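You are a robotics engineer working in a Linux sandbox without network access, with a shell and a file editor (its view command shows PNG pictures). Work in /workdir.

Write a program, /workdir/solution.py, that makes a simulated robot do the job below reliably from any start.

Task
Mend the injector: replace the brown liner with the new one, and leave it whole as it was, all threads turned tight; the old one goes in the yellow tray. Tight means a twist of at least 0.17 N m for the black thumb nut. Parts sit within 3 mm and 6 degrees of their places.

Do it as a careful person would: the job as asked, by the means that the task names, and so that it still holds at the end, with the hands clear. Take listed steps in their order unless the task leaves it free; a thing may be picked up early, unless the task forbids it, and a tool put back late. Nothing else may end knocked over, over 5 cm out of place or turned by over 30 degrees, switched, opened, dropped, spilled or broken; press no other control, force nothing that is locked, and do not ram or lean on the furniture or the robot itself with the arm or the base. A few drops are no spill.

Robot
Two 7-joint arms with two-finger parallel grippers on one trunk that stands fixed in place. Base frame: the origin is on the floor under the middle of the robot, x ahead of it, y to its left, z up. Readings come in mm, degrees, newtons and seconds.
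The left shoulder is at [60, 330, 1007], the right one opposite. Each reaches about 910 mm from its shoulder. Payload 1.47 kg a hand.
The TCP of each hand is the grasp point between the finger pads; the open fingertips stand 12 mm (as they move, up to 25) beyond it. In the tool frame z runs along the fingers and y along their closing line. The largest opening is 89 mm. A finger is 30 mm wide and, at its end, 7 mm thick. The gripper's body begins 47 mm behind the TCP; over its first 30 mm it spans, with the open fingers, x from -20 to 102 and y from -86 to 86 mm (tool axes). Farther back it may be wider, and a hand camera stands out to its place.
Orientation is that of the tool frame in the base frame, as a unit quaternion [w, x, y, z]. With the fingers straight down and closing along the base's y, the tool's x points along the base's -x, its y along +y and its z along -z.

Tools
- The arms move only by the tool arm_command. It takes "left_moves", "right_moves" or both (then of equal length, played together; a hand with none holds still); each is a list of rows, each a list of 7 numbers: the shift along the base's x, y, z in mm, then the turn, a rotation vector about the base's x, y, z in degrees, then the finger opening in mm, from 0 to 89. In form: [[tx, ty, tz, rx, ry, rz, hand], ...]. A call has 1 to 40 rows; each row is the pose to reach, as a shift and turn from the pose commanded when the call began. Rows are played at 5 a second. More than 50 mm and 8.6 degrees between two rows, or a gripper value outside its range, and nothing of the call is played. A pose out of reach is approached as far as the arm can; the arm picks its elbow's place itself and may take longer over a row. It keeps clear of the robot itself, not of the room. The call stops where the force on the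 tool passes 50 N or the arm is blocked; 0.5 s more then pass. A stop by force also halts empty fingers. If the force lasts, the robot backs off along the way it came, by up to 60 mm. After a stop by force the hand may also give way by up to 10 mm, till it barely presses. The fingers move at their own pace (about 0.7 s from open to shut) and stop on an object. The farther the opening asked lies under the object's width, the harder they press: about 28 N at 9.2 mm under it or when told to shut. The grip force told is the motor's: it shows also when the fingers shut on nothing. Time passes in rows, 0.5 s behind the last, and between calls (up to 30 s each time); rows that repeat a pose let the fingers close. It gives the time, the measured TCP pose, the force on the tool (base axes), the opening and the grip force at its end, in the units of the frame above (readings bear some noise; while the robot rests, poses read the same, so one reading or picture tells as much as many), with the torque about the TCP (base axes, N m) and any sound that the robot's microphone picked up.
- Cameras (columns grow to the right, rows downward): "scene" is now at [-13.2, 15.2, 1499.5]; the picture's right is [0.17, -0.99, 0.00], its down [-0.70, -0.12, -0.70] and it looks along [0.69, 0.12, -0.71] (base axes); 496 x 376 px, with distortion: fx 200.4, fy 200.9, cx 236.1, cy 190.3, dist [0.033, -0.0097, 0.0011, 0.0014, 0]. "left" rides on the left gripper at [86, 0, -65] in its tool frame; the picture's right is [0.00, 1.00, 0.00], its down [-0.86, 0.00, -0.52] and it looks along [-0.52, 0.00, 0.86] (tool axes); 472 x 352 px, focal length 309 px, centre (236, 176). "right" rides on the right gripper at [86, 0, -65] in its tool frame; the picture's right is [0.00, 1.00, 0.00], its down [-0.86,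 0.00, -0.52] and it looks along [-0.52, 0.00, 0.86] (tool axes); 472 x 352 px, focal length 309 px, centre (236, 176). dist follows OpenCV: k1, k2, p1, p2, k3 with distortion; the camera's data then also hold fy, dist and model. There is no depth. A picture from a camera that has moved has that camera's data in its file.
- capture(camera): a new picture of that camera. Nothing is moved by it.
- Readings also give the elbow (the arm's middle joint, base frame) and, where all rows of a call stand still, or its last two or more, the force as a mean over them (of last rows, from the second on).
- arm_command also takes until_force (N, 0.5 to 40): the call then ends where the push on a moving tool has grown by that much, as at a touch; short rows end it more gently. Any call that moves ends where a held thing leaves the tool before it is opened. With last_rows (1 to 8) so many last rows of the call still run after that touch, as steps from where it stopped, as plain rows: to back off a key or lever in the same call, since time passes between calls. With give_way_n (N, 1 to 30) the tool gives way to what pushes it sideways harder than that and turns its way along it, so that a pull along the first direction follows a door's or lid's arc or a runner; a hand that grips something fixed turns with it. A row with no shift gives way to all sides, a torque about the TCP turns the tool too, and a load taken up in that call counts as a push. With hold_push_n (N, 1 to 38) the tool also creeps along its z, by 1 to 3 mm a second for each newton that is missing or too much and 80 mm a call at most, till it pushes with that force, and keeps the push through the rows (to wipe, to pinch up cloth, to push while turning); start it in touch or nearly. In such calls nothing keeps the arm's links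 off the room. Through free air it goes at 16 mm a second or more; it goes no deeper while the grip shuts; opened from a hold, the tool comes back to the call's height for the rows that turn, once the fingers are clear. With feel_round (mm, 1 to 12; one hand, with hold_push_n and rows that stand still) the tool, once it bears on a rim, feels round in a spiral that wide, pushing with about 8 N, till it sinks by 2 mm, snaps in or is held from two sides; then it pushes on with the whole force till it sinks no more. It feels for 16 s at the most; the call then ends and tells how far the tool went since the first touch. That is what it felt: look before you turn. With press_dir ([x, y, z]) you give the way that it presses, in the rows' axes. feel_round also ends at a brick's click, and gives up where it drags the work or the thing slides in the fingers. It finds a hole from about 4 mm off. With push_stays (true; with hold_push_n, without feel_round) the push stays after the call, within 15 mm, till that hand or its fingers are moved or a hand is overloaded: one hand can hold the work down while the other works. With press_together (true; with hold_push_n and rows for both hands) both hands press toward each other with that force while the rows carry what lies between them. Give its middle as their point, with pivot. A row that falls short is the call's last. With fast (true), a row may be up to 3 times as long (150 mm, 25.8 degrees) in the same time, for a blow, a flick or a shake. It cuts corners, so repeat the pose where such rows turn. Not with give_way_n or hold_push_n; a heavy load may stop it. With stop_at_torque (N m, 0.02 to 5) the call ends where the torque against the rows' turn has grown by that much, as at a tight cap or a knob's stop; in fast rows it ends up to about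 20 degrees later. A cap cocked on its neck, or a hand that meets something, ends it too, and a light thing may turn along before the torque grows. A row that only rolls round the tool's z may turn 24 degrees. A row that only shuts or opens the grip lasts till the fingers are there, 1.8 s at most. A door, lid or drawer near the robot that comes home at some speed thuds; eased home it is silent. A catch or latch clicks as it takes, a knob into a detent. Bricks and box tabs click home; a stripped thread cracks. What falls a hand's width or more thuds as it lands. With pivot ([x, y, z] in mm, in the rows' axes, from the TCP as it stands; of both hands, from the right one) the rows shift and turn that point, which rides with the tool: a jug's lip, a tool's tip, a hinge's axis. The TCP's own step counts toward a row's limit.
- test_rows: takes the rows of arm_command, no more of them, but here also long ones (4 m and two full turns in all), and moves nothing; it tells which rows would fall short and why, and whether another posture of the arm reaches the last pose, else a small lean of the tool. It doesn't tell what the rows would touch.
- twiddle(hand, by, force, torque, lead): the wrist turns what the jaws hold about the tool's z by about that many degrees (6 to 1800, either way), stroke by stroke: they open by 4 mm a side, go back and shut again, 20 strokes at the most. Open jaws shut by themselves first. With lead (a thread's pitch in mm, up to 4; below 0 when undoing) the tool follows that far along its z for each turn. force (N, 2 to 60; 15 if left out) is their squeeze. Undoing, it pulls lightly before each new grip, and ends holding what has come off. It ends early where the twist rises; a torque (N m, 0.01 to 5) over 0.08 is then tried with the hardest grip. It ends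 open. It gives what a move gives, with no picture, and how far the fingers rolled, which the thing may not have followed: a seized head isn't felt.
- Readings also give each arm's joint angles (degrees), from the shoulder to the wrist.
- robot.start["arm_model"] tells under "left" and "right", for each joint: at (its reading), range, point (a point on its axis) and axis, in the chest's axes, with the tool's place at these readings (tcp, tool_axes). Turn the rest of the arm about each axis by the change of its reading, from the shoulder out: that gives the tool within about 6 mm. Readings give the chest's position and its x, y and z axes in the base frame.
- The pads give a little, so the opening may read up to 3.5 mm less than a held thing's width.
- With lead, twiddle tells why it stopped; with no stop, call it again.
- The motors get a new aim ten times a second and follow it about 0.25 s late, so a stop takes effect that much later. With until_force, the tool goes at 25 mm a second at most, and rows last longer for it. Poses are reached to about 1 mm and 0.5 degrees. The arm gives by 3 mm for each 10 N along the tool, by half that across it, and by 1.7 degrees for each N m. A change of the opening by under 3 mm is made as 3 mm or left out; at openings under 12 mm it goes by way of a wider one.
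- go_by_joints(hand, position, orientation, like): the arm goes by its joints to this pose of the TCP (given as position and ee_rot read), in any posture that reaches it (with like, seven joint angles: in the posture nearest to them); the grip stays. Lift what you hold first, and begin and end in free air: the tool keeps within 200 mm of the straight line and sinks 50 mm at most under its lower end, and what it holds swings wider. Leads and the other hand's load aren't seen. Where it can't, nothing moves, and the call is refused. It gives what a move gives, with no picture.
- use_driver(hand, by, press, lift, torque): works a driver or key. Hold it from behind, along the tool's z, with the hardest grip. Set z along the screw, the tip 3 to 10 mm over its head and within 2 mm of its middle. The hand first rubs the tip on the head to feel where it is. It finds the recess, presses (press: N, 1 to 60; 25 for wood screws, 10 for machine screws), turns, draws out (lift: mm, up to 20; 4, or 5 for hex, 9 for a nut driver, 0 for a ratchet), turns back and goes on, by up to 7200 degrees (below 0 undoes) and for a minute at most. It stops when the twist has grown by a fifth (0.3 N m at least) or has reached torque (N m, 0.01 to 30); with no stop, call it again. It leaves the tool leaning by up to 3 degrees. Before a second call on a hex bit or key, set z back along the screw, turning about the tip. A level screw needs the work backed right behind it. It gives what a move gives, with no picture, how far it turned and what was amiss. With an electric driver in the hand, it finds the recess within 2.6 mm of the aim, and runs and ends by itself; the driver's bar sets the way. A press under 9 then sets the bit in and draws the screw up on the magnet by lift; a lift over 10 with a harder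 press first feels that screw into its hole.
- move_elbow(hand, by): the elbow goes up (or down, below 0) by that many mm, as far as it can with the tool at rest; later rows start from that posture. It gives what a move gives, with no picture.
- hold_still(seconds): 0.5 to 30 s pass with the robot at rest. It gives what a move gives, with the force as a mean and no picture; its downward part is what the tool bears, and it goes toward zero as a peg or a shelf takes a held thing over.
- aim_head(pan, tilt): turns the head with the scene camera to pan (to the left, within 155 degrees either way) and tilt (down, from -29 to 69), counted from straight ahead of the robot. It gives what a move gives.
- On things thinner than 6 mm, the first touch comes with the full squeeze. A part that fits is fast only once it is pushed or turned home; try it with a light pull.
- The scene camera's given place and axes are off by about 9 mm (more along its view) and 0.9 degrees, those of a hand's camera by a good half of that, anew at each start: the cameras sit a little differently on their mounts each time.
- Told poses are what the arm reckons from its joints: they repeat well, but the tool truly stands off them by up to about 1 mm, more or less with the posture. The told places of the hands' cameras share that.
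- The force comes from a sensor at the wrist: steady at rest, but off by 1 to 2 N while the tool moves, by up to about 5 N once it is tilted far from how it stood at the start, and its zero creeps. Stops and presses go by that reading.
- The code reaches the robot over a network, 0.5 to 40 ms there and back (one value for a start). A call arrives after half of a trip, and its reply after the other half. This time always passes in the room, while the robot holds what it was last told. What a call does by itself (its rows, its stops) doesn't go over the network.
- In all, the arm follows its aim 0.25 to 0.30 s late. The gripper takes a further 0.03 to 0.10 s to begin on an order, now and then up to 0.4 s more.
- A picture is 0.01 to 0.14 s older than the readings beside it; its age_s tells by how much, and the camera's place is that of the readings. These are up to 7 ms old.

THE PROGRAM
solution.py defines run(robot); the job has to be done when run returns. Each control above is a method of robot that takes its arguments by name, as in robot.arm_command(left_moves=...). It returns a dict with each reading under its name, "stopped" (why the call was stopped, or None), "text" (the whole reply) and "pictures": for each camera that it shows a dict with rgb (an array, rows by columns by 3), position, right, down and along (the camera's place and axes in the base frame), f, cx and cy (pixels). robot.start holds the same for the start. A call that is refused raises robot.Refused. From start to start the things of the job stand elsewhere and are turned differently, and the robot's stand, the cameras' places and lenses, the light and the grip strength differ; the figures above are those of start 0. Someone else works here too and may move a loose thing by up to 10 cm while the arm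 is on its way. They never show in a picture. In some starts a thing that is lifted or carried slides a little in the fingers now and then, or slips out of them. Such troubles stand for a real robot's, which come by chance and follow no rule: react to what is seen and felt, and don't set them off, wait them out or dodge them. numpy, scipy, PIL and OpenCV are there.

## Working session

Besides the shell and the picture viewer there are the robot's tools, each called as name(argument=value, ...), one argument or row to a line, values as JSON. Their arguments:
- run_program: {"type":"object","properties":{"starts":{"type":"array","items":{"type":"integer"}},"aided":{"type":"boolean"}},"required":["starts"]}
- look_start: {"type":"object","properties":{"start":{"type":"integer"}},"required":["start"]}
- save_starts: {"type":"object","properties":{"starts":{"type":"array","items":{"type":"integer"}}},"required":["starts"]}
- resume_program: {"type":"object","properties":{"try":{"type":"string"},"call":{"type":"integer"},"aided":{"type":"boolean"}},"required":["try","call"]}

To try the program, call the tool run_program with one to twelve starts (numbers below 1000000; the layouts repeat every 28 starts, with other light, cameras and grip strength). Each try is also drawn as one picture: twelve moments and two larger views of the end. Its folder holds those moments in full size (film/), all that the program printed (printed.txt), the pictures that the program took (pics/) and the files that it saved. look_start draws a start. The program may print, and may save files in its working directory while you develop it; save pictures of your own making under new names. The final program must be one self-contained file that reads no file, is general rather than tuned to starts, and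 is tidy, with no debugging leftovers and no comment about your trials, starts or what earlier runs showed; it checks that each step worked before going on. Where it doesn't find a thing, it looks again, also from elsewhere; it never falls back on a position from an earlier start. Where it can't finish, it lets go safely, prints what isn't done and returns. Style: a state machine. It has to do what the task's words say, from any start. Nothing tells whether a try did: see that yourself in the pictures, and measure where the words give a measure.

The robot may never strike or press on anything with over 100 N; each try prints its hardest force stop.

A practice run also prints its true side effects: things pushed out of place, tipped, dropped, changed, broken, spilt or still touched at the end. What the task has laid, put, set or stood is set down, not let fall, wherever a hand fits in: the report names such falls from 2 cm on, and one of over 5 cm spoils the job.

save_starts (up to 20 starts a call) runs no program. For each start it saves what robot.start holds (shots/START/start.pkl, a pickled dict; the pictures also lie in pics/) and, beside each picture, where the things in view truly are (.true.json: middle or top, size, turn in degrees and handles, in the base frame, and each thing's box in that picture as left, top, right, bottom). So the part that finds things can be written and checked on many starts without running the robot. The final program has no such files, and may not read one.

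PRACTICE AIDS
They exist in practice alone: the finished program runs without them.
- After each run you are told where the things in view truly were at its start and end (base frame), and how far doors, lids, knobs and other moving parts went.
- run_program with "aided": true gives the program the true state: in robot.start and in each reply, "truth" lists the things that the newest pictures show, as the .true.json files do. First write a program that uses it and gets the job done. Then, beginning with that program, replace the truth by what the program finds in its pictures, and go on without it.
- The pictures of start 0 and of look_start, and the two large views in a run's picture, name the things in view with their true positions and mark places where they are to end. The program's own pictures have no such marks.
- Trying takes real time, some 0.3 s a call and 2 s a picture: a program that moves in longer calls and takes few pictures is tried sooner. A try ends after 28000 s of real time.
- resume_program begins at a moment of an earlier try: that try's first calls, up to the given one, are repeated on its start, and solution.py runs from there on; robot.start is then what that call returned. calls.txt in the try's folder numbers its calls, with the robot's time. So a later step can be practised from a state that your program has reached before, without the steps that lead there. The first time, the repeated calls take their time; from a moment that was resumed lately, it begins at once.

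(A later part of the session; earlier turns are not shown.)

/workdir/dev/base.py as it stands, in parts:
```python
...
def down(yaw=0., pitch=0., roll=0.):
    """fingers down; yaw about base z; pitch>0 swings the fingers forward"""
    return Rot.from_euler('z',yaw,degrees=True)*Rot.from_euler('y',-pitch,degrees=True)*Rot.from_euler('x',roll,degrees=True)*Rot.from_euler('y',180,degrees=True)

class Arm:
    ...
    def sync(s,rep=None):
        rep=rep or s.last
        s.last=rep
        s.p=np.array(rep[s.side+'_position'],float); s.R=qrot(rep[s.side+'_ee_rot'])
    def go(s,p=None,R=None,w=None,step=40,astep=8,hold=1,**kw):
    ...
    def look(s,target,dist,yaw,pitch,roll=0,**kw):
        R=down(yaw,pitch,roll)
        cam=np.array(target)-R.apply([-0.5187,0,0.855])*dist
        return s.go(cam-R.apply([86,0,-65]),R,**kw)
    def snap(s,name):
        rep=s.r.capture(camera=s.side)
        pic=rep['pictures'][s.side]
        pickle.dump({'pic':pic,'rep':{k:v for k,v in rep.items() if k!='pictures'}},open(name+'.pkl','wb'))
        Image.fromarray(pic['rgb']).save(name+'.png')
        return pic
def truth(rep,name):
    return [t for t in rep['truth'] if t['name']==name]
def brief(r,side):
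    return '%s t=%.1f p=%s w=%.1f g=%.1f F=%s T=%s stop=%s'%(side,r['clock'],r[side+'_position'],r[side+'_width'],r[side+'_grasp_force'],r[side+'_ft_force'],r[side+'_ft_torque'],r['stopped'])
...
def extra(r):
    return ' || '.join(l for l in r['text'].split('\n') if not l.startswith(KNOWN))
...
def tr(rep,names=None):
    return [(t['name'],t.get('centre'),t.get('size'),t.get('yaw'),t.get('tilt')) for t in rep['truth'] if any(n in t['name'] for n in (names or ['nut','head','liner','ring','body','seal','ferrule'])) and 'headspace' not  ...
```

run_program(
  starts=[9],
  aided=true,
)

```text
start 9: the program crashed; ended at 340 s after 104 calls; force stops 1, the hardest at 50 N; side effects: split head is still touched; picture: runs/007_start9/film.png
truly, at the start (base frame, mm): injector body middle [576.0, 119.0, 799.0], turned -69.0 degrees; new liner middle [670.0, 362.0, 793.0], turned -82.0 degrees; injector head middle [576.0, 119.0, 844.0], turned -69.0 degrees; black thumb nut middle [560.0, 161.0, 846.0], turned -69.0 degrees; black thumb nut middle [592.0, 77.0, 846.0], turned -69.0 degrees; split scrap top [626.0, -100.0, 754.0], turned -82.0 degrees; yellow tray middle [626.0, -100.0, 762.0], turned -82.0 degrees; liner holder middle [670.0, 362.0, 767.0], turned -82.0 degrees
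truly, at the end (base frame, mm): injector body middle [608.0, 270.0, 799.0], turned -69.0 degrees; new liner middle [677.0, 365.0, 793.0], turned -74.0 degrees; injector head middle [608.0, 270.0, 844.0], turned -69.0 degrees; black thumb nut middle [506.0, 260.0, 760.0], turned 111.0 degrees; black thumb nut middle [624.0, 228.0, 846.0], turned -68.0 degrees; split scrap top [626.0, -100.0, 754.0], turned -82.0 degrees; liner holder middle [677.0, 365.0, 767.0], turned -74.0 degrees; injector leaflet middle [970.0, 343.0, 883.0], turned -86.0 degrees; yellow tray middle [626.0, -100.0, 762.0], turned -82.0 degrees; preparation rack middle [940.0, 0.0, 761.0], turned -90.0 degrees
150.0, 120.0, 99.0], -69.0, 0), ('black thumb nut', [530.0, 269.0, 760.0], [25.0, 25.0, 20.0], 96.0, 0), ('black thumb nut', [610.0, 38.0, 846.0], [25.0, 25.0, 20.0], -69.0, 0)]
off by [0.  1.9 0.1] [-0.1, -0.2, -0.4]
stopped: stopped in row 20 (left hand): the force on the tool changed by as muc
touch left t=294.8 p=[530.4, 321.0, 774.0] w=0.0 g=21.6 F=[-0.2, -0.4, -0.2] T=[0.03, -0.05, 0.02] stop=stopped in r
[('injector head', [594.0, 80.0, 844.0], [112.0, 30.0, 36.0], -69.0, 0), ('black thumb nut', [530.0, 269.0, 760.0], [25.0, 25.0, 20.0], 96.0, 0), ('black thumb nut', [610.0, 38.0, 846.0], [25.0, 25.0, 20.0], -69.0, 0)]
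B [('injector body', [594.0, 80.0, 799.0], [150.0, 120.0, 99.0], -69.0, 0)]
head left t=327.4 p=[594.0, 79.9, 852.4] w=30.1 g=28.1 F=[-0.6, 0.2, 0.0] T=[-0.05, -0.07, 0.07] stop=None
off by [-1.6  0.4 -6.9] [0.1, -0.3, -14.9]
left t=328.9 p=[592.4, 80.4, 852.6] w=30.1 g=27.8 F=[0.1, -0.3, -14.9] T=[0.16, -0.09, -0.01] stop=None
left t=331.1 p=[593.8, 80.6, 865.6] w=30.1 g=27.3 F=[-0.2, -0.1, -19.8] T=[0.04, -0.04, 0.02] stop=None
left t=332.5 p=[593.8, 79.7, 872.9] w=30.1 g=27.4 F=[-0.1, -0.3, -20.0] T=[0.05, -0.01, 0.01] stop=None
left t=333.8 p=[593.5, 80.4, 880.2] w=30.1 g=28.1 F=[-0.3, -0.1, -20.0] T=[0.04, -0.05, 0.01] stop=None
left t=335.2 p=[593.8, 80.1, 887.1] w=30.1 g=27.4 F=[-0.1, -0.3, -20.2] T=[0.04, -0.01, 0.01] stop=None
off by [-0.4 -1.7 -0.6] [-0.3, -0.2, -19.5]
stopped: stopped in row 4 (left hand): the force on the tool passed its limit a
Traceback (most recent call last):
  File "solution.py", line 99, in run
    L.snap('headup'); L.go(L.p+[0,0,30]); L.go([600,270,917]); L.go([600,270,800]); L.snap('headhand'); touch(765)
                                                                                                        ~~~~~^^^^^
  File "solution.py", line 77, in touch
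    r=L.go([L.p[0],L.p[1],z],step=2,until_force=f); print('touch',brief(r,'left')[:110]); return r
  File "solution.py", line 25, in go
    rep=s.r.arm_command(**{s.side+'_moves':rows},**kw)
Refused: the rows must be a list of 1 to 40 entries
```

```bash
cd /workdir; cat $(ls -d runs/* | tail -1)/printed.txt | cut -c1-300 | head -48
```

```text
A [('injector body', [576.0, 119.0, 799.0], [150.0, 120.0, 99.0], -69.0, 0)]
left t=48.2 p=[559.2, 161.4, 871.1] w=36.0 g=0.1 F=[-0.2, 0.1, 0.1] T=[-0.03, -0.02, 0.0] stop=None
left t=49.7 p=[559.4, 161.2, 871.3] w=24.5 g=28.2 F=[-0.5, 0.5, 0.1] T=[-0.08, -0.05, -0.02] stop=None
   [-0.04, 0.01, -0.04] [-0.1, 0.0, 0.3]
   [-0.03, 0.0, -0.04] [-0.1, -0.1, 0.0]
   [-0.04, -0.04, -0.04] [-0.3, 0.1, -0.1]
   [-0.02, -0.03, -0.04] [0.0, 0.2, 0.0]
   [-0.05, 0.03, -0.02] [0.3, 0.0, -0.3]
   [-0.02, 0.02, -0.03] [0.2, -0.1, -0.2]
left t=121.7 p=[559.6, 162.5, 874.1] w=37.4 g=0.0 F=[0.0, 0.0, -0.3] T=[-0.01, 0.01, -0.01] stop=None fingers rolled: -830.0 || strokes: 6
left t=196.8 p=[559.4, 162.0, 876.8] w=37.4 g=0.0 F=[-0.3, 0.1, -0.3] T=[-0.02, -0.05, 0.01] stop=None fingers rolled: -880.0 || strokes: 6
left t=241.3 p=[559.8, 161.7, 883.5] w=24.1 g=28.0 F=[-0.1, -0.3, -0.5] T=[0.05, 0.01, -0.01] stop=it has come off its thread and is still held fingers rolled: -540.0 || strokes: 4 || stopped: it has come off its thread and is still held
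[('injector body', [576.0, 119.0, 799.0], [150.0, 120.0, 99.0], -69.0, 0), ('black thumb nut', [560.0, 161.0, 856.0], [25.0, 25.0, 20.0], 40.0, 1), ('black thumb nut', [592.0, 77.0, 846.0], [25.0, 25.0, 20.0], -69.0, 0)]
SHORT ['left hand out of reach, approached as far as the arm can: row 10 (row 10: joint 7 at its end (1 is at the shoulder); short by 0.0 mm and 5.0 degrees)']
stopped: stopped in row 13 (left hand): the force on the tool changed by as muc
touch left t=254.3 p=[529.8, 270.2, 787.9] w=24.1 g=27.8 F=[0.1, -0.3, 0.1] T=[0.06, 0.0, 0.01] stop=stopped in row 
[('injector head', [576.0, 119.0, 844.0], [112.0, 30.0, 36.0], -69.0, 0), ('black thumb nut', [530.0, 269.0, 760.0], [25.0, 25.0, 20.0], 96.0, 0), ('black thumb nut', [592.0, 77.0, 846.0], [25.0, 25.0, 20.0], -69.0, 0)]
SHORT ['left hand out of reach, approached as far as the arm can: row 2 (row 2: joint 7 at its end (1 is at the shoulder); short by 4.0 mm and 2.0 degrees)']
off by [ 1.2  2.5 12.9] [-3.1, 5.7, 19.5]
left t=267.8 p=[593.3, 79.5, 883.9] w=37.1 g=4.5 F=[-3.1, 5.7, 19.5] T=[0.39, 0.26, -0.03] stop=None
off by [ 1.1  1.7 15.1] [-3.3, 5.2, 23.3]
left t=269.7 p=[593.2, 78.7, 886.1] w=0.0 g=22.3 F=[-3.3, 5.2, 23.3] T=[0.07, 0.17, -0.06] stop=None
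off by [ 1.2  1.9 15.1] [-5.2, 5.1, 22.3]
   [0.07, 0.2, -0.12] [-5.2, 5.1, 22.3]
off by [ 1.2  2.1 15.1] [-5.3, 5.1, 22.1]
   [0.07, 0.21, -0.11] [-5.3, 5.1, 22.1]
off by [ 1.4  2.  15.1] [-5.4, 4.8, 22.2]
   [0.08, 0.23, -0.1] [-5.4, 4.8, 22.2]
off by [ 1.3  2.2 15.1] [-3.3, 5.0, 21.9]
   [0.08, 0.1, -0.11] [-3.3, 5.0, 21.9]
off by [ 1.4  2.1 15.1] [-5.8, 6.3, 22.6]
   [0.07, 0.26, -0.14] [-5.8, 6.3, 22.6]
off by [ 1.3  2.2 15.1] [-3.8, 6.5, 21.7]
   [0.07, 0.13, -0.12] [-3.8, 6.5, 21.7]
left t=277.9 p=[591.8, 78.0, 886.1] w=0.0 g=21.2 F=[0.0, -0.7, 0.4] T=[0.01, 0.0, 0.02] stop=the grip shut on nothing fingers rolled: 0.0 || strokes: 0 || stopped: the grip shut on nothing
[('injector body', [594.0, 80.0, 799.0], [150.0, 120.0, 99.0], -69.0, 0), ('black thumb nut', [530.0, 269.0, 760.0], [25.0, 25.0, 20.0], 96.0, 0), ('black thumb nut', [610.0, 38.0, 846.0], [25.0, 25.0, 20.0], -69.0, 0)]
off by [0.  1.9 0.1] [-0.1, -0.2, -0.4]
stopped: stopped in row 20 (left hand): the force on the tool changed by as muc
touch left t=294.8 p=[530.4, 321.0, 774.0] w=0.0 g=21.6 F=[-0.2, -0.4, -0.2] T=[0.03, -0.05, 0.02] stop=stopped in r
[('injector head', [594.0, 80.0, 844.0], [112.0, 30.0, 36.0], -69.0, 0), ('black thumb nut', [530.0, 269.0, 760.0], [25.0, 25.0, 20.0], 96.0, 0), ('black thumb nut', [610.0, 38.0, 846.0], [25.0, 25.0, 20.0], -69.0, 0)]
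B [('injector body', [594.0, 80.0, 799.0], [150.0, 120.0, 99.0], -69.0, 0)]
head left t=327.4 p=[594.0, 79.9, 852.4] w=30.1 g=28.1 F=[-0.6, 0.2, 0.0] T=[-0.05, -0.07, 0.07] stop=None
off by [-1.6  0.4 -6.9] [0.1, -0.3, -14.9]
left t=328.9 p=[592.4, 80.4, 852.6] w=30.1 g=27.8 F=[0.1, -0.3, -14.9] T=[0.16, -0.09, -0.01] stop=None
left t=331.1 p=[593.8, 80.6, 865.6] w=30.1 g=27.3 F=[-0.2, -0.1, -19.8] T=[0.04, -0.04, 0.02] stop=None
left t=332.5 p=[593.8, 79.7, 872.9] w=30.1 g=27.4 F=[-0.1, -0.3, -20.0] T=[0.05, -0.01, 0.01] stop=None
left t=333.8 p=[593.5, 80.4, 880.2] w=30.1 g=28.1 F=[-0.3, -0.1, -20.0] T=[0.04, -0.05, 0.01] stop=None
left t=335.2 p=[593.8, 80.1, 887.1] w=30.1 g=27.4 F=[-0.1, -0.3, -20.2] T=[0.04, -0.01, 0.01] stop=None
```

```bash
cd /workdir
sed -n '58,80p' runs/007_start9/calls.txt | tr '\n' ';'; ls runs/007_start9/*.png | tr '\n' ' '
```

```text
58 270.8 s arm_command;59 272.0 s arm_command;60 273.1 s arm_command;61 274.3 s arm_command;62 275.4 s arm_command;63 276.6 s arm_command;64 277.9 s twiddle;65 279.4 s arm_command;66 279.5 s capture;67 281.7 s arm_command;68 285.5 s arm_command;69 288.9 s arm_command;70 290.2 s arm_command;71 290.2 s capture;72 294.8 s arm_command;73 296.6 s arm_command;74 297.7 s arm_command;75 297.8 s capture;76 298.9 s hold_still;77 300.3 s arm_command;78 302.6 s arm_command;79 302.6 s capture;80 306.3 s arm_command;runs/007_start9/A0.png runs/007_start9/A1.png runs/007_start9/A2.png runs/007_start9/A3.png runs/007_start9/A4.png runs/007_start9/A5.png runs/007_start9/A6.png runs/007_start9/A7.png runs/007_start9/A8.png runs/007_start9/A9.png runs/007_start9/B0.png runs/007_start9/B1.png runs/007_start9/B2.png runs/007_start9/B3.png runs/007_start9/atnut0.png runs/007_start9/atnut1.png runs/007_start9/film.png runs/007_start9/headgrip.png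 runs/007_start9/headhand.png runs/007_start9/headup.png runs/007_start9/nutdown0.png runs/007_start9/nutdown1.png runs/007_start9/nuthand0.png runs/007_start9/nuthand1.png runs/007_start9/nutup0.png runs/007_start9/nutup1.png 
```

```bash
cd /workdir; sed -n '44,57p' runs/007_start9/calls.txt | tr '\n' ';'
cat dev/base.py > solution.py; cat >> solution.py <<'EOF'
def run(robot):
    L=Arm(robot,'left')
    def body():
        b=truth(robot.hold_still(seconds=0.5),'injector body')[0]; c=np.array(b['centre']); a=np.radians(b['yaw'])
        print('body',c,b['yaw'],L.last['clock'],L.last['left_position'])
        return c,np.array([np.cos(a),np.sin(a),0]),b['yaw']+90
    c,u,yaw=body()
    def orbit(tag,tgt,views,w=89):
        for i,(dy,pitch,dist) in enumerate(views):
            L.look(tgt,dist,yaw+dy,pitch,w=w,hold=3); L.snap('%s%d'%(tag,i))
        L.go([tgt[0],tgt[1],1000],down(yaw+90))
        print(tag,tr(robot.hold_still(seconds=0.5),['brown','ring','seal','ferrule','body']))
    def touch(z,f=2):
        r=L.go([L.p[0],L.p[1],z],step=2,until_force=f); print('touch',brief(r,'left')[:110]); return r
    n=c+45*u
    L.go([530,270,930],down(yaw+90),w=36); body()
    for k in range(1,5):
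        L.go(np.array([530,270,930])*(1-k/4)+np.array([n[0],n[1],930])*k/4); body()
    L.go(R=down(yaw+200)); body()
    L.go([n[0],n[1],900]); c,u,yaw=body(); n=c+45*u
    L.go([n[0],n[1],900]); L.go([n[0],n[1],871],hold=2); L.snap('atnut1')
    for j in range(5):
        r=robot.twiddle(hand='left',by=-1800,lead=-0.8,force=30); print(brief(r,'left'),extra(r))
        if r['left_grasp_force']>3: break
    L.sync(r); L.w=0
    park=[530,320]
    L.go(L.p+[0,0,35],step=10); L.snap('nutup1')
    y0=(L.R*down().inv()).as_rotvec(degrees=True)[2]%360
    L.go([*park,920],down((y0+yaw+90)/2)); L.go(R=down(yaw+90)); L.go([*park,810]); L.snap('nuthand1'); touch(770)
    L.go(w=40,hold=3); L.go([*park,830]); L.snap('nutdown1'); L.go([*park,950]); L.go(R=down(yaw))
    orbit('B',[c[0],c[1],820],[(0,0,170),(90,0,170),(180,0,170),(180,-30,200)])
    L.go([c[0],c[1],930],down(yaw+90),w=45); c,u,yaw=body()
    L.go([c[0],c[1],930],down(yaw+90))
    L.go([c[0],c[1],852.5],step=15); r=L.go(w=0,hold=3); print('head',brief(r,'left')); L.snap('headgrip')
    for i in range(5):
        r=L.go(L.p+[0,0,7],step=3); print(brief(r,'left'))
    L.snap('headup'); L.go(L.p+[0,0,30]); L.go([600,270,917]); L.go([600,270,800]); L.snap('headhand'); touch(765)
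    L.go(w=50,hold=3); L.go([600,270,950]); print(tr(robot.hold_still(seconds=0.5)))
    L.go(R=down(yaw))
    orbit('H',[600,270,770],[(0,0,200),(90,0,200),(180,0,200),(180,-30,200)])
    L.go(R=down(yaw))
    orbit('C',[c[0],c[1],830],[(0,35,170),(0,0,160),(45,0,160),(90,0,160),(180,0,160),(270,0,160),(180,-30,170),(90,-30,170)])
EOF
```

```text
44 249.7 s arm_command;45 251.1 s arm_command;46 251.1 s capture;47 254.3 s arm_command;48 255.9 s arm_command;49 257.0 s arm_command;50 257.1 s capture;51 258.2 s hold_still;52 259.6 s arm_command;53 260.7 s arm_command;54 265.8 s arm_command;55 267.8 s arm_command;56 267.8 s capture;57 269.7 s arm_command;
```

resume_program(
  try="007_start9",
  call=52,
  aided=true,
)

```text
start 9: the program ran to its end; ended at 580 s after 93 calls; force stops 0; side effects: none; picture: runs/008_start9/film.png
truly, at the start (base frame, mm): injector body middle [576.0, 119.0, 799.0], turned -69.0 degrees; new liner middle [670.0, 362.0, 793.0], turned -82.0 degrees; injector head middle [576.0, 119.0, 844.0], turned -69.0 degrees; black thumb nut middle [560.0, 161.0, 846.0], turned -69.0 degrees; black thumb nut middle [592.0, 77.0, 846.0], turned -69.0 degrees; split scrap top [626.0, -100.0, 754.0], turned -82.0 degrees; yellow tray middle [626.0, -100.0, 762.0], turned -82.0 degrees; liner holder middle [670.0, 362.0, 767.0], turned -82.0 degrees
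truly, at the end (base frame, mm): injector body middle [576.0, 119.0, 799.0], turned -69.0 degrees; graphite seal ring middle [576.0, 119.0, 830.0], turned -69.0 degrees; injector head middle [600.0, 270.0, 768.0], turned -69.0 degrees; black thumb nut middle [530.0, 269.0, 760.0], turned 96.0 degrees; black thumb nut middle [530.0, 319.0, 760.0], turned -174.0 degrees; brown liner middle [576.0, 119.0, 805.0], turned -69.0 degrees; split scrap top [626.0, -100.0, 754.0], turned -82.0 degrees; yellow tray middle [626.0, -100.0, 762.0], turned -82.0 degrees; liner holder middle [670.0, 362.0, 767.0], turned -82.0 degrees; headspace cap middle [905.0, -110.0, 821.0], turned -90.0 degrees
 [576. 119. 799.] -69.0 275.3 [530.1, 264.8, 927.3]
body [576. 119. 799.] -69.0 278.1 [592.6, 76.6, 900.1]
left t=348.4 p=[592.0, 77.6, 873.7] w=37.4 g=0.1 F=[-0.5, 0.1, -0.3] T=[-0.01, -0.09, 0.02] stop=None fingers rolled: -840.0 || strokes: 6
left t=423.8 p=[592.0, 77.8, 877.1] w=37.4 g=0.0 F=[-0.5, -0.3, -0.4] T=[0.05, -0.08, 0.02] stop=None fingers rolled: -900.0 || strokes: 6
left t=468.0 p=[592.5, 77.6, 882.8] w=24.1 g=28.2 F=[-0.2, 0.0, -0.5] T=[0.0, -0.04, 0.01] stop=it has come off its thread and is still held fingers rolled: -540.0 || strokes: 4 || stopped: it has come off its thread and is still held
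stopped: stopped in row 14 (left hand): the force on the tool changed by as muc
touch left t=481.9 p=[530.2, 319.6, 787.7] w=24.1 g=28.5 F=[-0.1, 0.1, -0.1] T=[0.0, -0.03, 0.02] stop=stopped in ro
B [('injector body', [576.0, 119.0, 799.0], [150.0, 120.0, 99.0], -69.0, 0)]
body [576. 119. 799.] -69.0 506.6 [575.3, 119.2, 929.7]
head left t=512.1 p=[575.5, 119.4, 852.2] w=30.1 g=27.9 F=[-0.5, 0.0, -0.2] T=[0.01, -0.07, 0.02] stop=None
left t=513.6 p=[575.4, 119.0, 859.1] w=30.1 g=27.7 F=[0.0, 0.2, -1.0] T=[0.01, -0.03, 0.01] stop=None
left t=514.9 p=[575.3, 119.0, 866.0] w=30.1 g=28.6 F=[-0.1, -0.1, -1.1] T=[0.03, -0.04, 0.02] stop=None
left t=516.3 p=[575.4, 119.4, 873.0] w=30.1 g=27.5 F=[-0.3, 0.2, -1.3] T=[-0.02, -0.05, 0.01] stop=None
left t=517.6 p=[575.5, 119.1, 880.4] w=30.1 g=27.7 F=[-0.1, 0.1, -1.3] T=[0.0, -0.03, 0.02] stop=None
left t=519.0 p=[575.4, 119.1, 887.1] w=30.1 g=28.2 F=[-0.1, 0.0, -1.2] T=[0.0, -0.02, 0.02] stop=None
stopped: stopped in row 14 (left hand): the force on the tool changed by as muc
touch left t=526.7 p=[600.0, 270.2, 776.1] w=30.1 g=27.8 F=[-0.2, 0.4, -0.1] T=[0.01, -0.04, 0.02] stop=stopped in r
[('injector body', [576.0, 119.0, 799.0], [150.0, 120.0, 99.0], -69.0, 0), ('new liner', [670.0, 362.0, 793.0], [6.0, 6.0, 78.0], -82.0, 0), ('injector head', [600.0, 270.0, 768.0], [112.0, 30.0, 36.0], -69.0, 0), ('black thumb nut', [530.0, 269.0, 760.0], [25.0, 25.0, 20.0], 96.0, 0), ('black thumb nut', [530.0, 319.0, 760.0], [25.0, 25.0, 20.0], -174.0, 0), ('liner holder', [670.0, 362.0, 767.0], [70.0, 60.0, 35.0], -82.0, 0)]
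H [('injector body', [576.0, 119.0, 799.0], [150.0, 120.0, 99.0], -69.0, 0)]
C [('injector body', [576.0, 119.0, 799.0], [150.0, 120.0, 99.0], -69.0, 0), ('graphite seal ring', [576.0, 119.0, 830.0], [16.0, 15.0, 9.0], -69.0, 0), ('brown liner', [576.0, 119.0, 805.0], [6.0, 6.0, 78.0], -69.0, 0)]
```

```bash
cd /workdir; cat $(ls -d runs/* | tail -1)/printed.txt | cut -c1-400 | head -48
```

```text
body [576. 119. 799.] -69.0 259.6 [529.9, 270.2, 930.6]
SHORT ['left hand out of reach, approached as far as the arm can: row 3 (row 3: joint 7 at its end (1 is at the shoulder); short by 0.0 mm and 5.0 degrees)']
body [576. 119. 799.] -69.0 261.8 [529.7, 269.0, 929.8]
SHORT ['left hand out of reach, approached as far as the arm can: row 1 (row 1: joint 7 at its end (1 is at the shoulder); short by 23.0 mm and 0.0 degrees)']
body [576. 119. 799.] -69.0 263.5 [530.4, 268.1, 929.8]
SHORT ['left hand out of reach, approached as far as the arm can: row 1 (row 1: joint 7 at its end (1 is at the shoulder); short by 31.0 mm and 0.0 degrees)']
body [576. 119. 799.] -69.0 265.3 [529.9, 265.7, 928.7]
SHORT ['left hand out of reach, approached as far as the arm can: row 1 (row 1: joint 7 at its end (1 is at the shoulder); short by 37.0 mm and 0.0 degrees)']
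body [576. 119. 799.] -69.0 267.1 [529.9, 265.7, 928.7]
SHORT ['left hand out of reach, approached as far as the arm can: row 1 (row 1: joint 7 at its end (1 is at the shoulder); short by 38.0 mm and 0.0 degrees)']
body [576. 119. 799.] -69.0 268.9 [530.0, 264.4, 927.6]
body [576. 119. 799.] -69.0 275.3 [530.1, 264.8, 927.3]
body [576. 119. 799.] -69.0 278.1 [592.6, 76.6, 900.1]
left t=348.4 p=[592.0, 77.6, 873.7] w=37.4 g=0.1 F=[-0.5, 0.1, -0.3] T=[-0.01, -0.09, 0.02] stop=None fingers rolled: -840.0 || strokes: 6
left t=423.8 p=[592.0, 77.8, 877.1] w=37.4 g=0.0 F=[-0.5, -0.3, -0.4] T=[0.05, -0.08, 0.02] stop=None fingers rolled: -900.0 || strokes: 6
left t=468.0 p=[592.5, 77.6, 882.8] w=24.1 g=28.2 F=[-0.2, 0.0, -0.5] T=[0.0, -0.04, 0.01] stop=it has come off its thread and is still held fingers rolled: -540.0 || strokes: 4 || stopped: it has come off its thread and is still held
stopped: stopped in row 14 (left hand): the force on the tool changed by as muc
touch left t=481.9 p=[530.2, 319.6, 787.7] w=24.1 g=28.5 F=[-0.1, 0.1, -0.1] T=[0.0, -0.03, 0.02] stop=stopped in ro
B [('injector body', [576.0, 119.0, 799.0], [150.0, 120.0, 99.0], -69.0, 0)]
body [576. 119. 799.] -69.0 506.6 [575.3, 119.2, 929.7]
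head left t=512.1 p=[575.5, 119.4, 852.2] w=30.1 g=27.9 F=[-0.5, 0.0, -0.2] T=[0.01, -0.07, 0.02] stop=None
left t=513.6 p=[575.4, 119.0, 859.1] w=30.1 g=27.7 F=[0.0, 0.2, -1.0] T=[0.01, -0.03, 0.01] stop=None
left t=514.9 p=[575.3, 119.0, 866.0] w=30.1 g=28.6 F=[-0.1, -0.1, -1.1] T=[0.03, -0.04, 0.02] stop=None
left t=516.3 p=[575.4, 119.4, 873.0] w=30.1 g=27.5 F=[-0.3, 0.2, -1.3] T=[-0.02, -0.05, 0.01] stop=None
left t=517.6 p=[575.5, 119.1, 880.4] w=30.1 g=27.7 F=[-0.1, 0.1, -1.3] T=[0.0, -0.03, 0.02] stop=None
left t=519.0 p=[575.4, 119.1, 887.1] w=30.1 g=28.2 F=[-0.1, 0.0, -1.2] T=[0.0, -0.02, 0.02] stop=None
stopped: stopped in row 14 (left hand): the force on the tool changed by as muc
touch left t=526.7 p=[600.0, 270.2, 776.1] w=30.1 g=27.8 F=[-0.2, 0.4, -0.1] T=[0.01, -0.04, 0.02] stop=stopped in r
[('injector body', [576.0, 119.0, 799.0], [150.0, 120.0, 99.0], -69.0, 0), ('new liner', [670.0, 362.0, 793.0], [6.0, 6.0, 78.0], -82.0, 0), ('injector head', [600.0, 270.0, 768.0], [112.0, 30.0, 36.0], -69.0, 0), ('black thumb nut', [530.0, 269.0, 760.0], [25.0, 25.0, 20.0], 96.0, 0), ('black thumb nut', [530.0, 319.0, 760.0], [25.0, 25.0, 20.0], -174.0, 0), ('liner holder', [670.0, 362.0, 767.0]
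H [('injector body', [576.0, 119.0, 799.0], [150.0, 120.0, 99.0], -69.0, 0)]
C [('injector body', [576.0, 119.0, 799.0], [150.0, 120.0, 99.0], -69.0, 0), ('graphite seal ring', [576.0, 119.0, 830.0], [16.0, 15.0, 9.0], -69.0, 0), ('brown liner', [576.0, 119.0, 805.0], [6.0, 6.0, 78.0], -69.0, 0)]
```

```bash
cd /workdir
cd runs/008_start9; python3 - <<'EOF'
from PIL import Image
fs=['C0','C3','C6','B1','H0','H3']
W=Image.new('RGB',(1980,1120))
for k,f in enumerate(fs):
    i=Image.open(f+'.png').rotate(180).crop((104,64,368,288)).resize((660,560),Image.BICUBIC)
    W.paste(i,((k%3)*660,(k//3)*560))
W.save('../../tmp/a.png')
EOF
```

```text
(no output)
```

View /workdir/tmp/a.png

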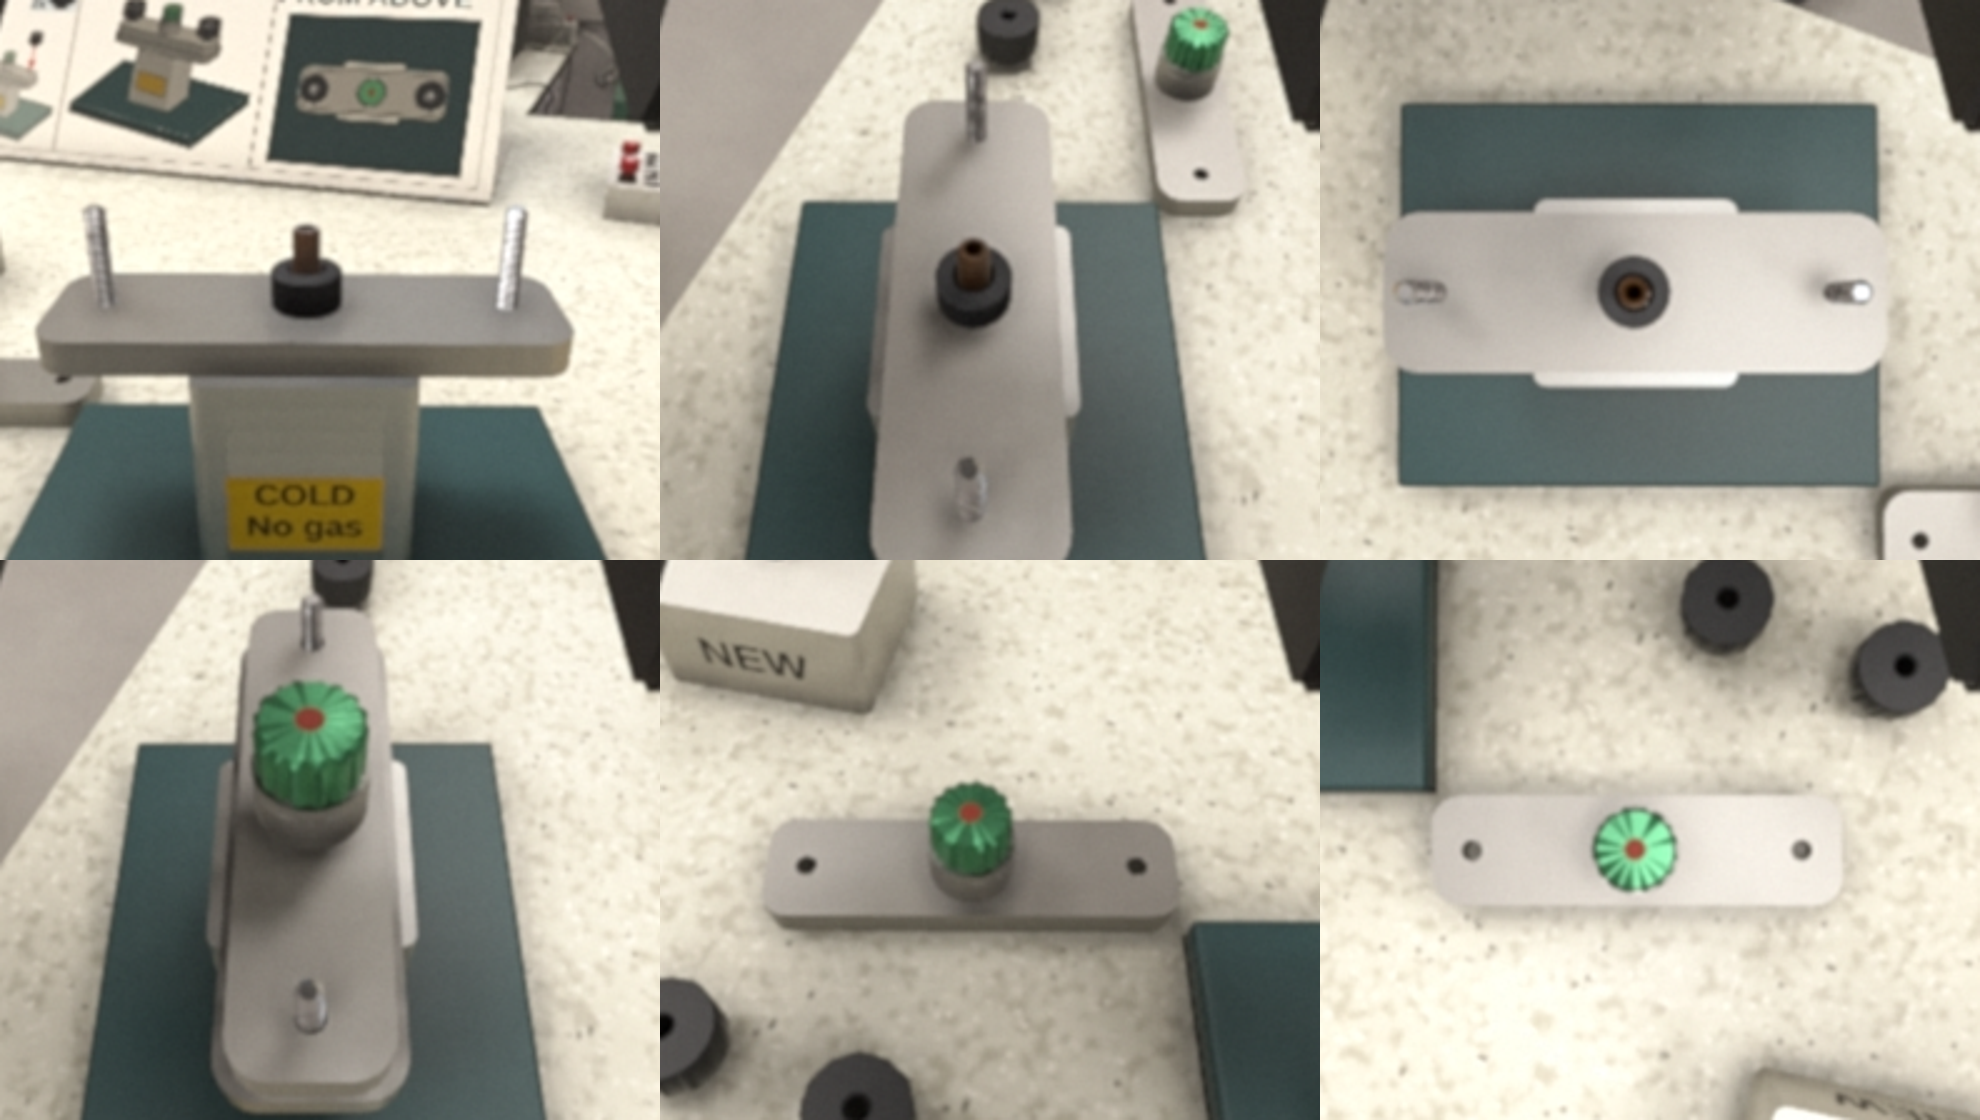

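```bash
cd /workdir; tail -3 runs/008_start9/calls.txt
cat dev/base.py > solution.py; cat >> solution.py <<'EOF'
def run(robot):
    L=Arm(robot,'left')
    c=np.array([575.6,119.2,0]); yaw=21; a=np.radians(-69); u=np.array([np.cos(a),np.sin(a),0])
    def T(*n): print('   ',tr(robot.hold_still(seconds=0.5),n))
    def orbit(tag,tgt,views,w=89):
        for i,(dy,pitch,dist) in enumerate(views):
            L.look(tgt,dist,yaw+dy,pitch,w=w,hold=3); L.snap('%s%d'%(tag,i))
        L.go([tgt[0],tgt[1],1000],down(yaw+90))
    def touch(z,f=2,step=2):
        r=L.go([L.p[0],L.p[1],z],step=step,until_force=f); print('touch',brief(r,'left')[:100]); return r
    def at(p,z): return [p[0],p[1],z]
    L.go(at(c,930),down(yaw+90),w=26); L.go(at(c,875)); L.snap('ringhover'); touch(845); L.go(L.p+[0,0,1.2])
    r=L.go(w=12,hold=3); print('ring',brief(r,'left')); L.snap('ringgrip')
    for i in range(3):
        r=L.go(L.p+[0,0,8],step=3); print(brief(r,'left'))
    L.snap('ringup'); T('ring','brown'); L.go(at(c,910)); P=[545,370]; L.go(at(P,910)); L.go(at(P,795)); L.snap('ringhand'); touch(765)
    L.go(w=26,hold=3); L.go(at(P,810)); L.snap('ringdown'); T('ring'); L.go(at(P,930))
    L.go(at(c,930),w=20); L.go(at(c,875)); L.snap('oldhover'); L.go(at(c,853),step=8)
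    r=L.go(w=0,hold=3); print('old',brief(r,'left')); L.snap('oldgrip')
    for i in range(4):
        r=L.go(L.p+[0,0,19],step=6); print(brief(r,'left'))
    L.snap('oldup'); T('brown')
    # tolerance of the bore, felt with the old liner
    for d in [(0,0),(1,0),(-1,0),(2,0),(-2,0),(0,2),(0,-2),(3,0),(-3,0)]:
        L.go([c[0]+d[0],c[1]+d[1],918]); r=touch(903,step=1); L.go(at(L.p,918),step=6); T('brown','body')
    L.go(at(c,940)); P=[626,-100]
    L.go([600,-20,940]); L.go([600,-60,900]); L.snap('oldtray'); L.go([600,-60,850]); touch(830); L.go(w=20,hold=6); L.go([600,-60,940]); T('brown')
    L.go(at(c,980),down(yaw))
    orbit('D',at(c,830),[(0,35,170),(0,0,160),(90,0,160),(180,0,160),(180,-30,170)])
    N=[670,362]
    L.go(at(N,930),down(yaw+90),w=30); L.go(at(N,870)); L.snap('newhover'); L.go(at(N,842),step=8); L.snap('newat')
    r=L.go(w=0,hold=3); print('new',brief(r,'left')); L.snap('newgrip'); L.go(at(N,935),step=12); L.snap('newup'); T('new')
    L.go(at(c,935)); L.go(at(c,918)); L.snap('newabove')
    r=touch(880); r=touch(845); L.go(w=20,hold=3); L.go(at(c,890)); L.snap('newin'); T('new','body'); L.go(at(c,930))
EOF
```

```text
143 577.1 s capture
144 578.8 s arm_command
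145 579.8 s hold_still
```

resume_program(
  try="008_start9",
  call=145,
  aided=true,
)

```text
start 9: the program ran to its end; ended at 734 s after 111 calls; force stops 0; side effects: none; picture: runs/009_start9/film.png
truly, at the start (base frame, mm): injector body middle [576.0, 119.0, 799.0], turned -69.0 degrees; new liner middle [670.0, 362.0, 793.0], turned -82.0 degrees; injector head middle [576.0, 119.0, 844.0], turned -69.0 degrees; black thumb nut middle [560.0, 161.0, 846.0], turned -69.0 degrees; black thumb nut middle [592.0, 77.0, 846.0], turned -69.0 degrees; split scrap top [626.0, -100.0, 754.0], turned -82.0 degrees; yellow tray middle [626.0, -100.0, 762.0], turned -82.0 degrees; liner holder middle [670.0, 362.0, 767.0], turned -82.0 degrees
truly, at the end (base frame, mm): injector body middle [576.0, 119.0, 799.0], turned -69.0 degrees; new liner middle [576.0, 119.0, 805.0], turned -82.0 degrees; injector head middle [600.0, 270.0, 768.0], turned -69.0 degrees; black thumb nut middle [530.0, 269.0, 760.0], turned 96.0 degrees; black thumb nut middle [530.0, 319.0, 760.0], turned -174.0 degrees; brown liner middle [599.0, -60.0, 793.0], turned -69.0 degrees; split scrap top [626.0, -100.0, 754.0], turned -82.0 degrees; yellow tray middle [626.0, -100.0, 762.0], turned -82.0 degrees; liner holder middle [670.0, 361.0, 767.0], turned -82.0 degrees; headspace cap middle [905.0, -110.0, 821.0], turned -90.0 degrees; preparation rack middle [940.0, 0.0, 761.0], turned -90.0 degrees; headspace vial middle [905.0, -110.0, 787.0], turned -90.0 degrees
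truly, parts that move: vortex switch turns from -10 (shut) to 10 (open) degrees: -10 at the start, -10 to -10 on the way, -10 at the end
0.0], [6.0, 6.0, 78.0], -69.0, 0)]
stopped: stopped in row 7 (left hand): the force on the tool changed by as much
touch left t=650.2 p=[573.4, 119.1, 912.8] w=5.9 g=27.2 F=[-0.3, 0.2, 0.4] T=[-0.01, -0.07, 0.02] stop=sto
    [('injector body', [576.0, 119.0, 799.0], [150.0, 120.0, 99.0], -69.0, 0), ('brown liner', [573.0, 119.0, 870.0], [6.0, 6.0, 78.0], -69.0, 0)]
stopped: stopped in row 9 (left hand): the force on the tool changed by as much
touch left t=655.4 p=[575.9, 120.6, 911.8] w=5.9 g=27.4 F=[0.1, -0.4, 0.6] T=[-0.08, -0.1, 0.03] stop=stop
    [('injector body', [576.0, 119.0, 799.0], [150.0, 120.0, 99.0], -69.0, 0), ('brown liner', [575.0, 121.0, 870.0], [6.0, 6.0, 78.0], -69.0, 0)]
touch left t=662.3 p=[575.3, 118.4, 903.6] w=5.9 g=27.0 F=[-0.1, 0.7, 0.2] T=[0.05, -0.1, 0.02] stop=None
    [('injector body', [576.0, 119.0, 799.0], [150.0, 120.0, 99.0], -69.0, 0), ('brown liner', [575.0, 118.0, 870.0], [6.0, 6.0, 78.0], -69.0, 0)]
stopped: stopped in row 9 (left hand): the force on the tool changed by as much
touch left t=668.0 p=[577.3, 119.7, 911.8] w=5.9 g=27.9 F=[-0.5, 0.1, 0.1] T=[-0.01, -0.03, 0.02] stop=sto
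    [('injector body', [576.0, 119.0, 799.0], [150.0, 120.0, 99.0], -69.0, 0), ('brown liner', [578.0, 120.0, 871.0], [6.0, 6.0, 78.0], -69.0, 0)]
stopped: stopped in row 9 (left hand): the force on the tool changed by as much
touch left t=673.5 p=[574.0, 118.9, 911.8] w=5.9 g=27.1 F=[0.4, 0.2, 0.3] T=[-0.05, -0.08, 0.03] stop=stop
    [('injector body', [576.0, 119.0, 799.0], [150.0, 120.0, 99.0], -69.0, 0), ('brown liner', [574.0, 119.0, 871.0], [6.0, 6.0, 78.0], -69.0, 0)]
stopped: stopped in row 7 (left hand): the force on the tool changed by as much
touch left t=682.7 p=[599.5, -59.7, 840.5] w=5.9 g=27.9 F=[-0.4, 0.1, 0.8] T=[-0.01, -0.11, 0.03] stop=sto
    [('brown liner', [599.0, -60.0, 793.0], [6.0, 6.0, 78.0], -69.0, 0)]
new left t=714.5 p=[670.2, 362.5, 842.0] w=6.3 g=27.0 F=[-0.3, 0.2, 0.3] T=[-0.01, -0.07, 0.02] stop=None
    [('new liner', [670.0, 362.0, 886.0], [6.0, 6.0, 78.0], -82.0, 0)]
touch left t=726.1 p=[575.4, 119.5, 880.1] w=6.3 g=27.3 F=[-0.3, 0.4, -0.1] T=[-0.01, -0.08, 0.01] stop=No
stopped: stopped in row 15 (left hand): the force on the tool changed by as muc
touch left t=729.6 p=[575.5, 119.7, 854.1] w=6.3 g=27.5 F=[-0.4, 0.2, 0.6] T=[0.0, -0.08, 0.03] stop=stopp
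    [('injector body', [576.0, 119.0, 799.0], [150.0, 120.0, 99.0], -69.0, 0), ('new liner', [576.0, 119.0, 805.0], [6.0, 6.0, 78.0], -82.0, 0)]
```

```bash
cd /workdir; cat $(ls -d runs/* | tail -1)/printed.txt | grep -v '^stopped: stopped in row .*force on the tool changed'| sed 's/, \[[0-9.]*, [0-9.]*, [0-9.]*\], \(-\?[0-9.]*\), /, \1, /g' | cut -c1-200 | head -60
```

```text
touch left t=585.6 p=[575.4, 119.5, 850.9] w=25.5 g=0.0 F=[-0.3, 0.5, 0.5] T=[-0.04, -0.02, 0.02] stop=sto
ring left t=588.3 p=[575.7, 119.3, 851.6] w=15.0 g=16.7 F=[-0.2, 0.2, 0.1] T=[-0.01, -0.03, 0.03] stop=None
left t=589.8 p=[575.4, 118.9, 859.7] w=15.0 g=17.2 F=[-0.2, 0.3, 0.1] T=[-0.03, -0.04, 0.01] stop=None
left t=591.1 p=[574.9, 118.9, 867.6] w=15.0 g=17.4 F=[-0.1, 0.2, -0.3] T=[-0.03, -0.01, 0.01] stop=None
left t=592.5 p=[575.2, 118.9, 875.8] w=15.0 g=17.1 F=[-0.3, 0.0, -0.1] T=[0.0, -0.04, 0.02] stop=None
    [('graphite seal ring', [575.0, 118.0, 854.0], -69.0, 0), ('brown liner', [577.0, 119.0, 805.0], -69.0, 0)]
touch left t=601.3 p=[545.2, 369.8, 775.7] w=15.0 g=16.9 F=[-0.4, 0.1, 0.4] T=[-0.01, -0.04, 0.01] stop=st
    [('graphite seal ring', [546.0, 369.0, 754.0], -69.0, 0)]
old left t=612.8 p=[575.5, 118.8, 852.7] w=5.9 g=26.9 F=[0.6, 0.4, 0.3] T=[-0.01, -0.04, 0.02] stop=None
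left t=614.5 p=[575.4, 119.0, 871.8] w=5.9 g=27.0 F=[-0.1, -0.1, -0.2] T=[0.02, -0.04, 0.01] stop=None
left t=616.1 p=[575.6, 119.3, 890.9] w=5.9 g=27.3 F=[-0.3, 0.1, -0.2] T=[0.0, -0.05, 0.01] stop=None
left t=617.6 p=[575.4, 119.1, 910.0] w=5.9 g=27.6 F=[0.0, 0.0, -0.1] T=[0.01, -0.01, 0.01] stop=None
left t=619.2 p=[575.5, 119.1, 928.8] w=5.9 g=27.2 F=[-0.5, 0.3, -0.1] T=[-0.03, -0.08, 0.02] stop=None
    [('brown liner', [575.0, 119.0, 881.0], -69.0, 0)]
touch left t=625.1 p=[575.5, 118.6, 903.3] w=5.9 g=27.5 F=[-0.2, 0.2, 0.1] T=[-0.02, -0.04, 0.02] stop=Non
    [('injector body', [576.0, 119.0, 799.0], -69.0, 0), ('brown liner', [575.0, 119.0, 870.0], -69.0, 0)]
touch left t=632.2 p=[576.3, 119.0, 902.9] w=5.9 g=27.2 F=[-0.3, 0.1, 0.1] T=[-0.01, -0.05, 0.01] stop=Non
    [('injector body', [576.0, 119.0, 799.0], -69.0, 0), ('brown liner', [576.0, 119.0, 871.0], -69.0, 0)]
touch left t=638.0 p=[574.8, 119.0, 910.2] w=5.9 g=27.3 F=[0.5, 0.3, 0.1] T=[-0.04, -0.12, 0.02] stop=stop
    [('injector body', [576.0, 119.0, 799.0], -69.0, 0), ('brown liner', [574.0, 119.0, 871.0], -69.0, 0)]
touch left t=644.9 p=[576.6, 119.3, 902.9] w=5.9 g=27.0 F=[-0.6, 0.1, 0.2] T=[-0.03, -0.02, 0.02] stop=Non
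    [('injector body', [576.0, 119.0, 799.0], -69.0, 0), ('brown liner', [577.0, 119.0, 870.0], -69.0, 0)]
touch left t=650.2 p=[573.4, 119.1, 912.8] w=5.9 g=27.2 F=[-0.3, 0.2, 0.4] T=[-0.01, -0.07, 0.02] stop=sto
    [('injector body', [576.0, 119.0, 799.0], -69.0, 0), ('brown liner', [573.0, 119.0, 870.0], -69.0, 0)]
touch left t=655.4 p=[575.9, 120.6, 911.8] w=5.9 g=27.4 F=[0.1, -0.4, 0.6] T=[-0.08, -0.1, 0.03] stop=stop
    [('injector body', [576.0, 119.0, 799.0], -69.0, 0), ('brown liner', [575.0, 121.0, 870.0], -69.0, 0)]
touch left t=662.3 p=[575.3, 118.4, 903.6] w=5.9 g=27.0 F=[-0.1, 0.7, 0.2] T=[0.05, -0.1, 0.02] stop=None
    [('injector body', [576.0, 119.0, 799.0], -69.0, 0), ('brown liner', [575.0, 118.0, 870.0], -69.0, 0)]
touch left t=668.0 p=[577.3, 119.7, 911.8] w=5.9 g=27.9 F=[-0.5, 0.1, 0.1] T=[-0.01, -0.03, 0.02] stop=sto
    [('injector body', [576.0, 119.0, 799.0], -69.0, 0), ('brown liner', [578.0, 120.0, 871.0], -69.0, 0)]
touch left t=673.5 p=[574.0, 118.9, 911.8] w=5.9 g=27.1 F=[0.4, 0.2, 0.3] T=[-0.05, -0.08, 0.03] stop=stop
    [('injector body', [576.0, 119.0, 799.0], -69.0, 0), ('brown liner', [574.0, 119.0, 871.0], -69.0, 0)]
touch left t=682.7 p=[599.5, -59.7, 840.5] w=5.9 g=27.9 F=[-0.4, 0.1, 0.8] T=[-0.01, -0.11, 0.03] stop=sto
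    [('brown liner', [599.0, -60.0, 793.0], -69.0, 0)]
new left t=714.5 p=[670.2, 362.5, 842.0] w=6.3 g=27.0 F=[-0.3, 0.2, 0.3] T=[-0.01, -0.07, 0.02] stop=None
    [('new liner', [670.0, 362.0, 886.0], -82.0, 0)]
touch left t=726.1 p=[575.4, 119.5, 880.1] w=6.3 g=27.3 F=[-0.3, 0.4, -0.1] T=[-0.01, -0.08, 0.01] stop=No
touch left t=729.6 p=[575.5, 119.7, 854.1] w=6.3 g=27.5 F=[-0.4, 0.2, 0.6] T=[0.0, -0.08, 0.03] stop=stopp
    [('injector body', [576.0, 119.0, 799.0], -69.0, 0), ('new liner', [576.0, 119.0, 805.0], -82.0, 0)]
```

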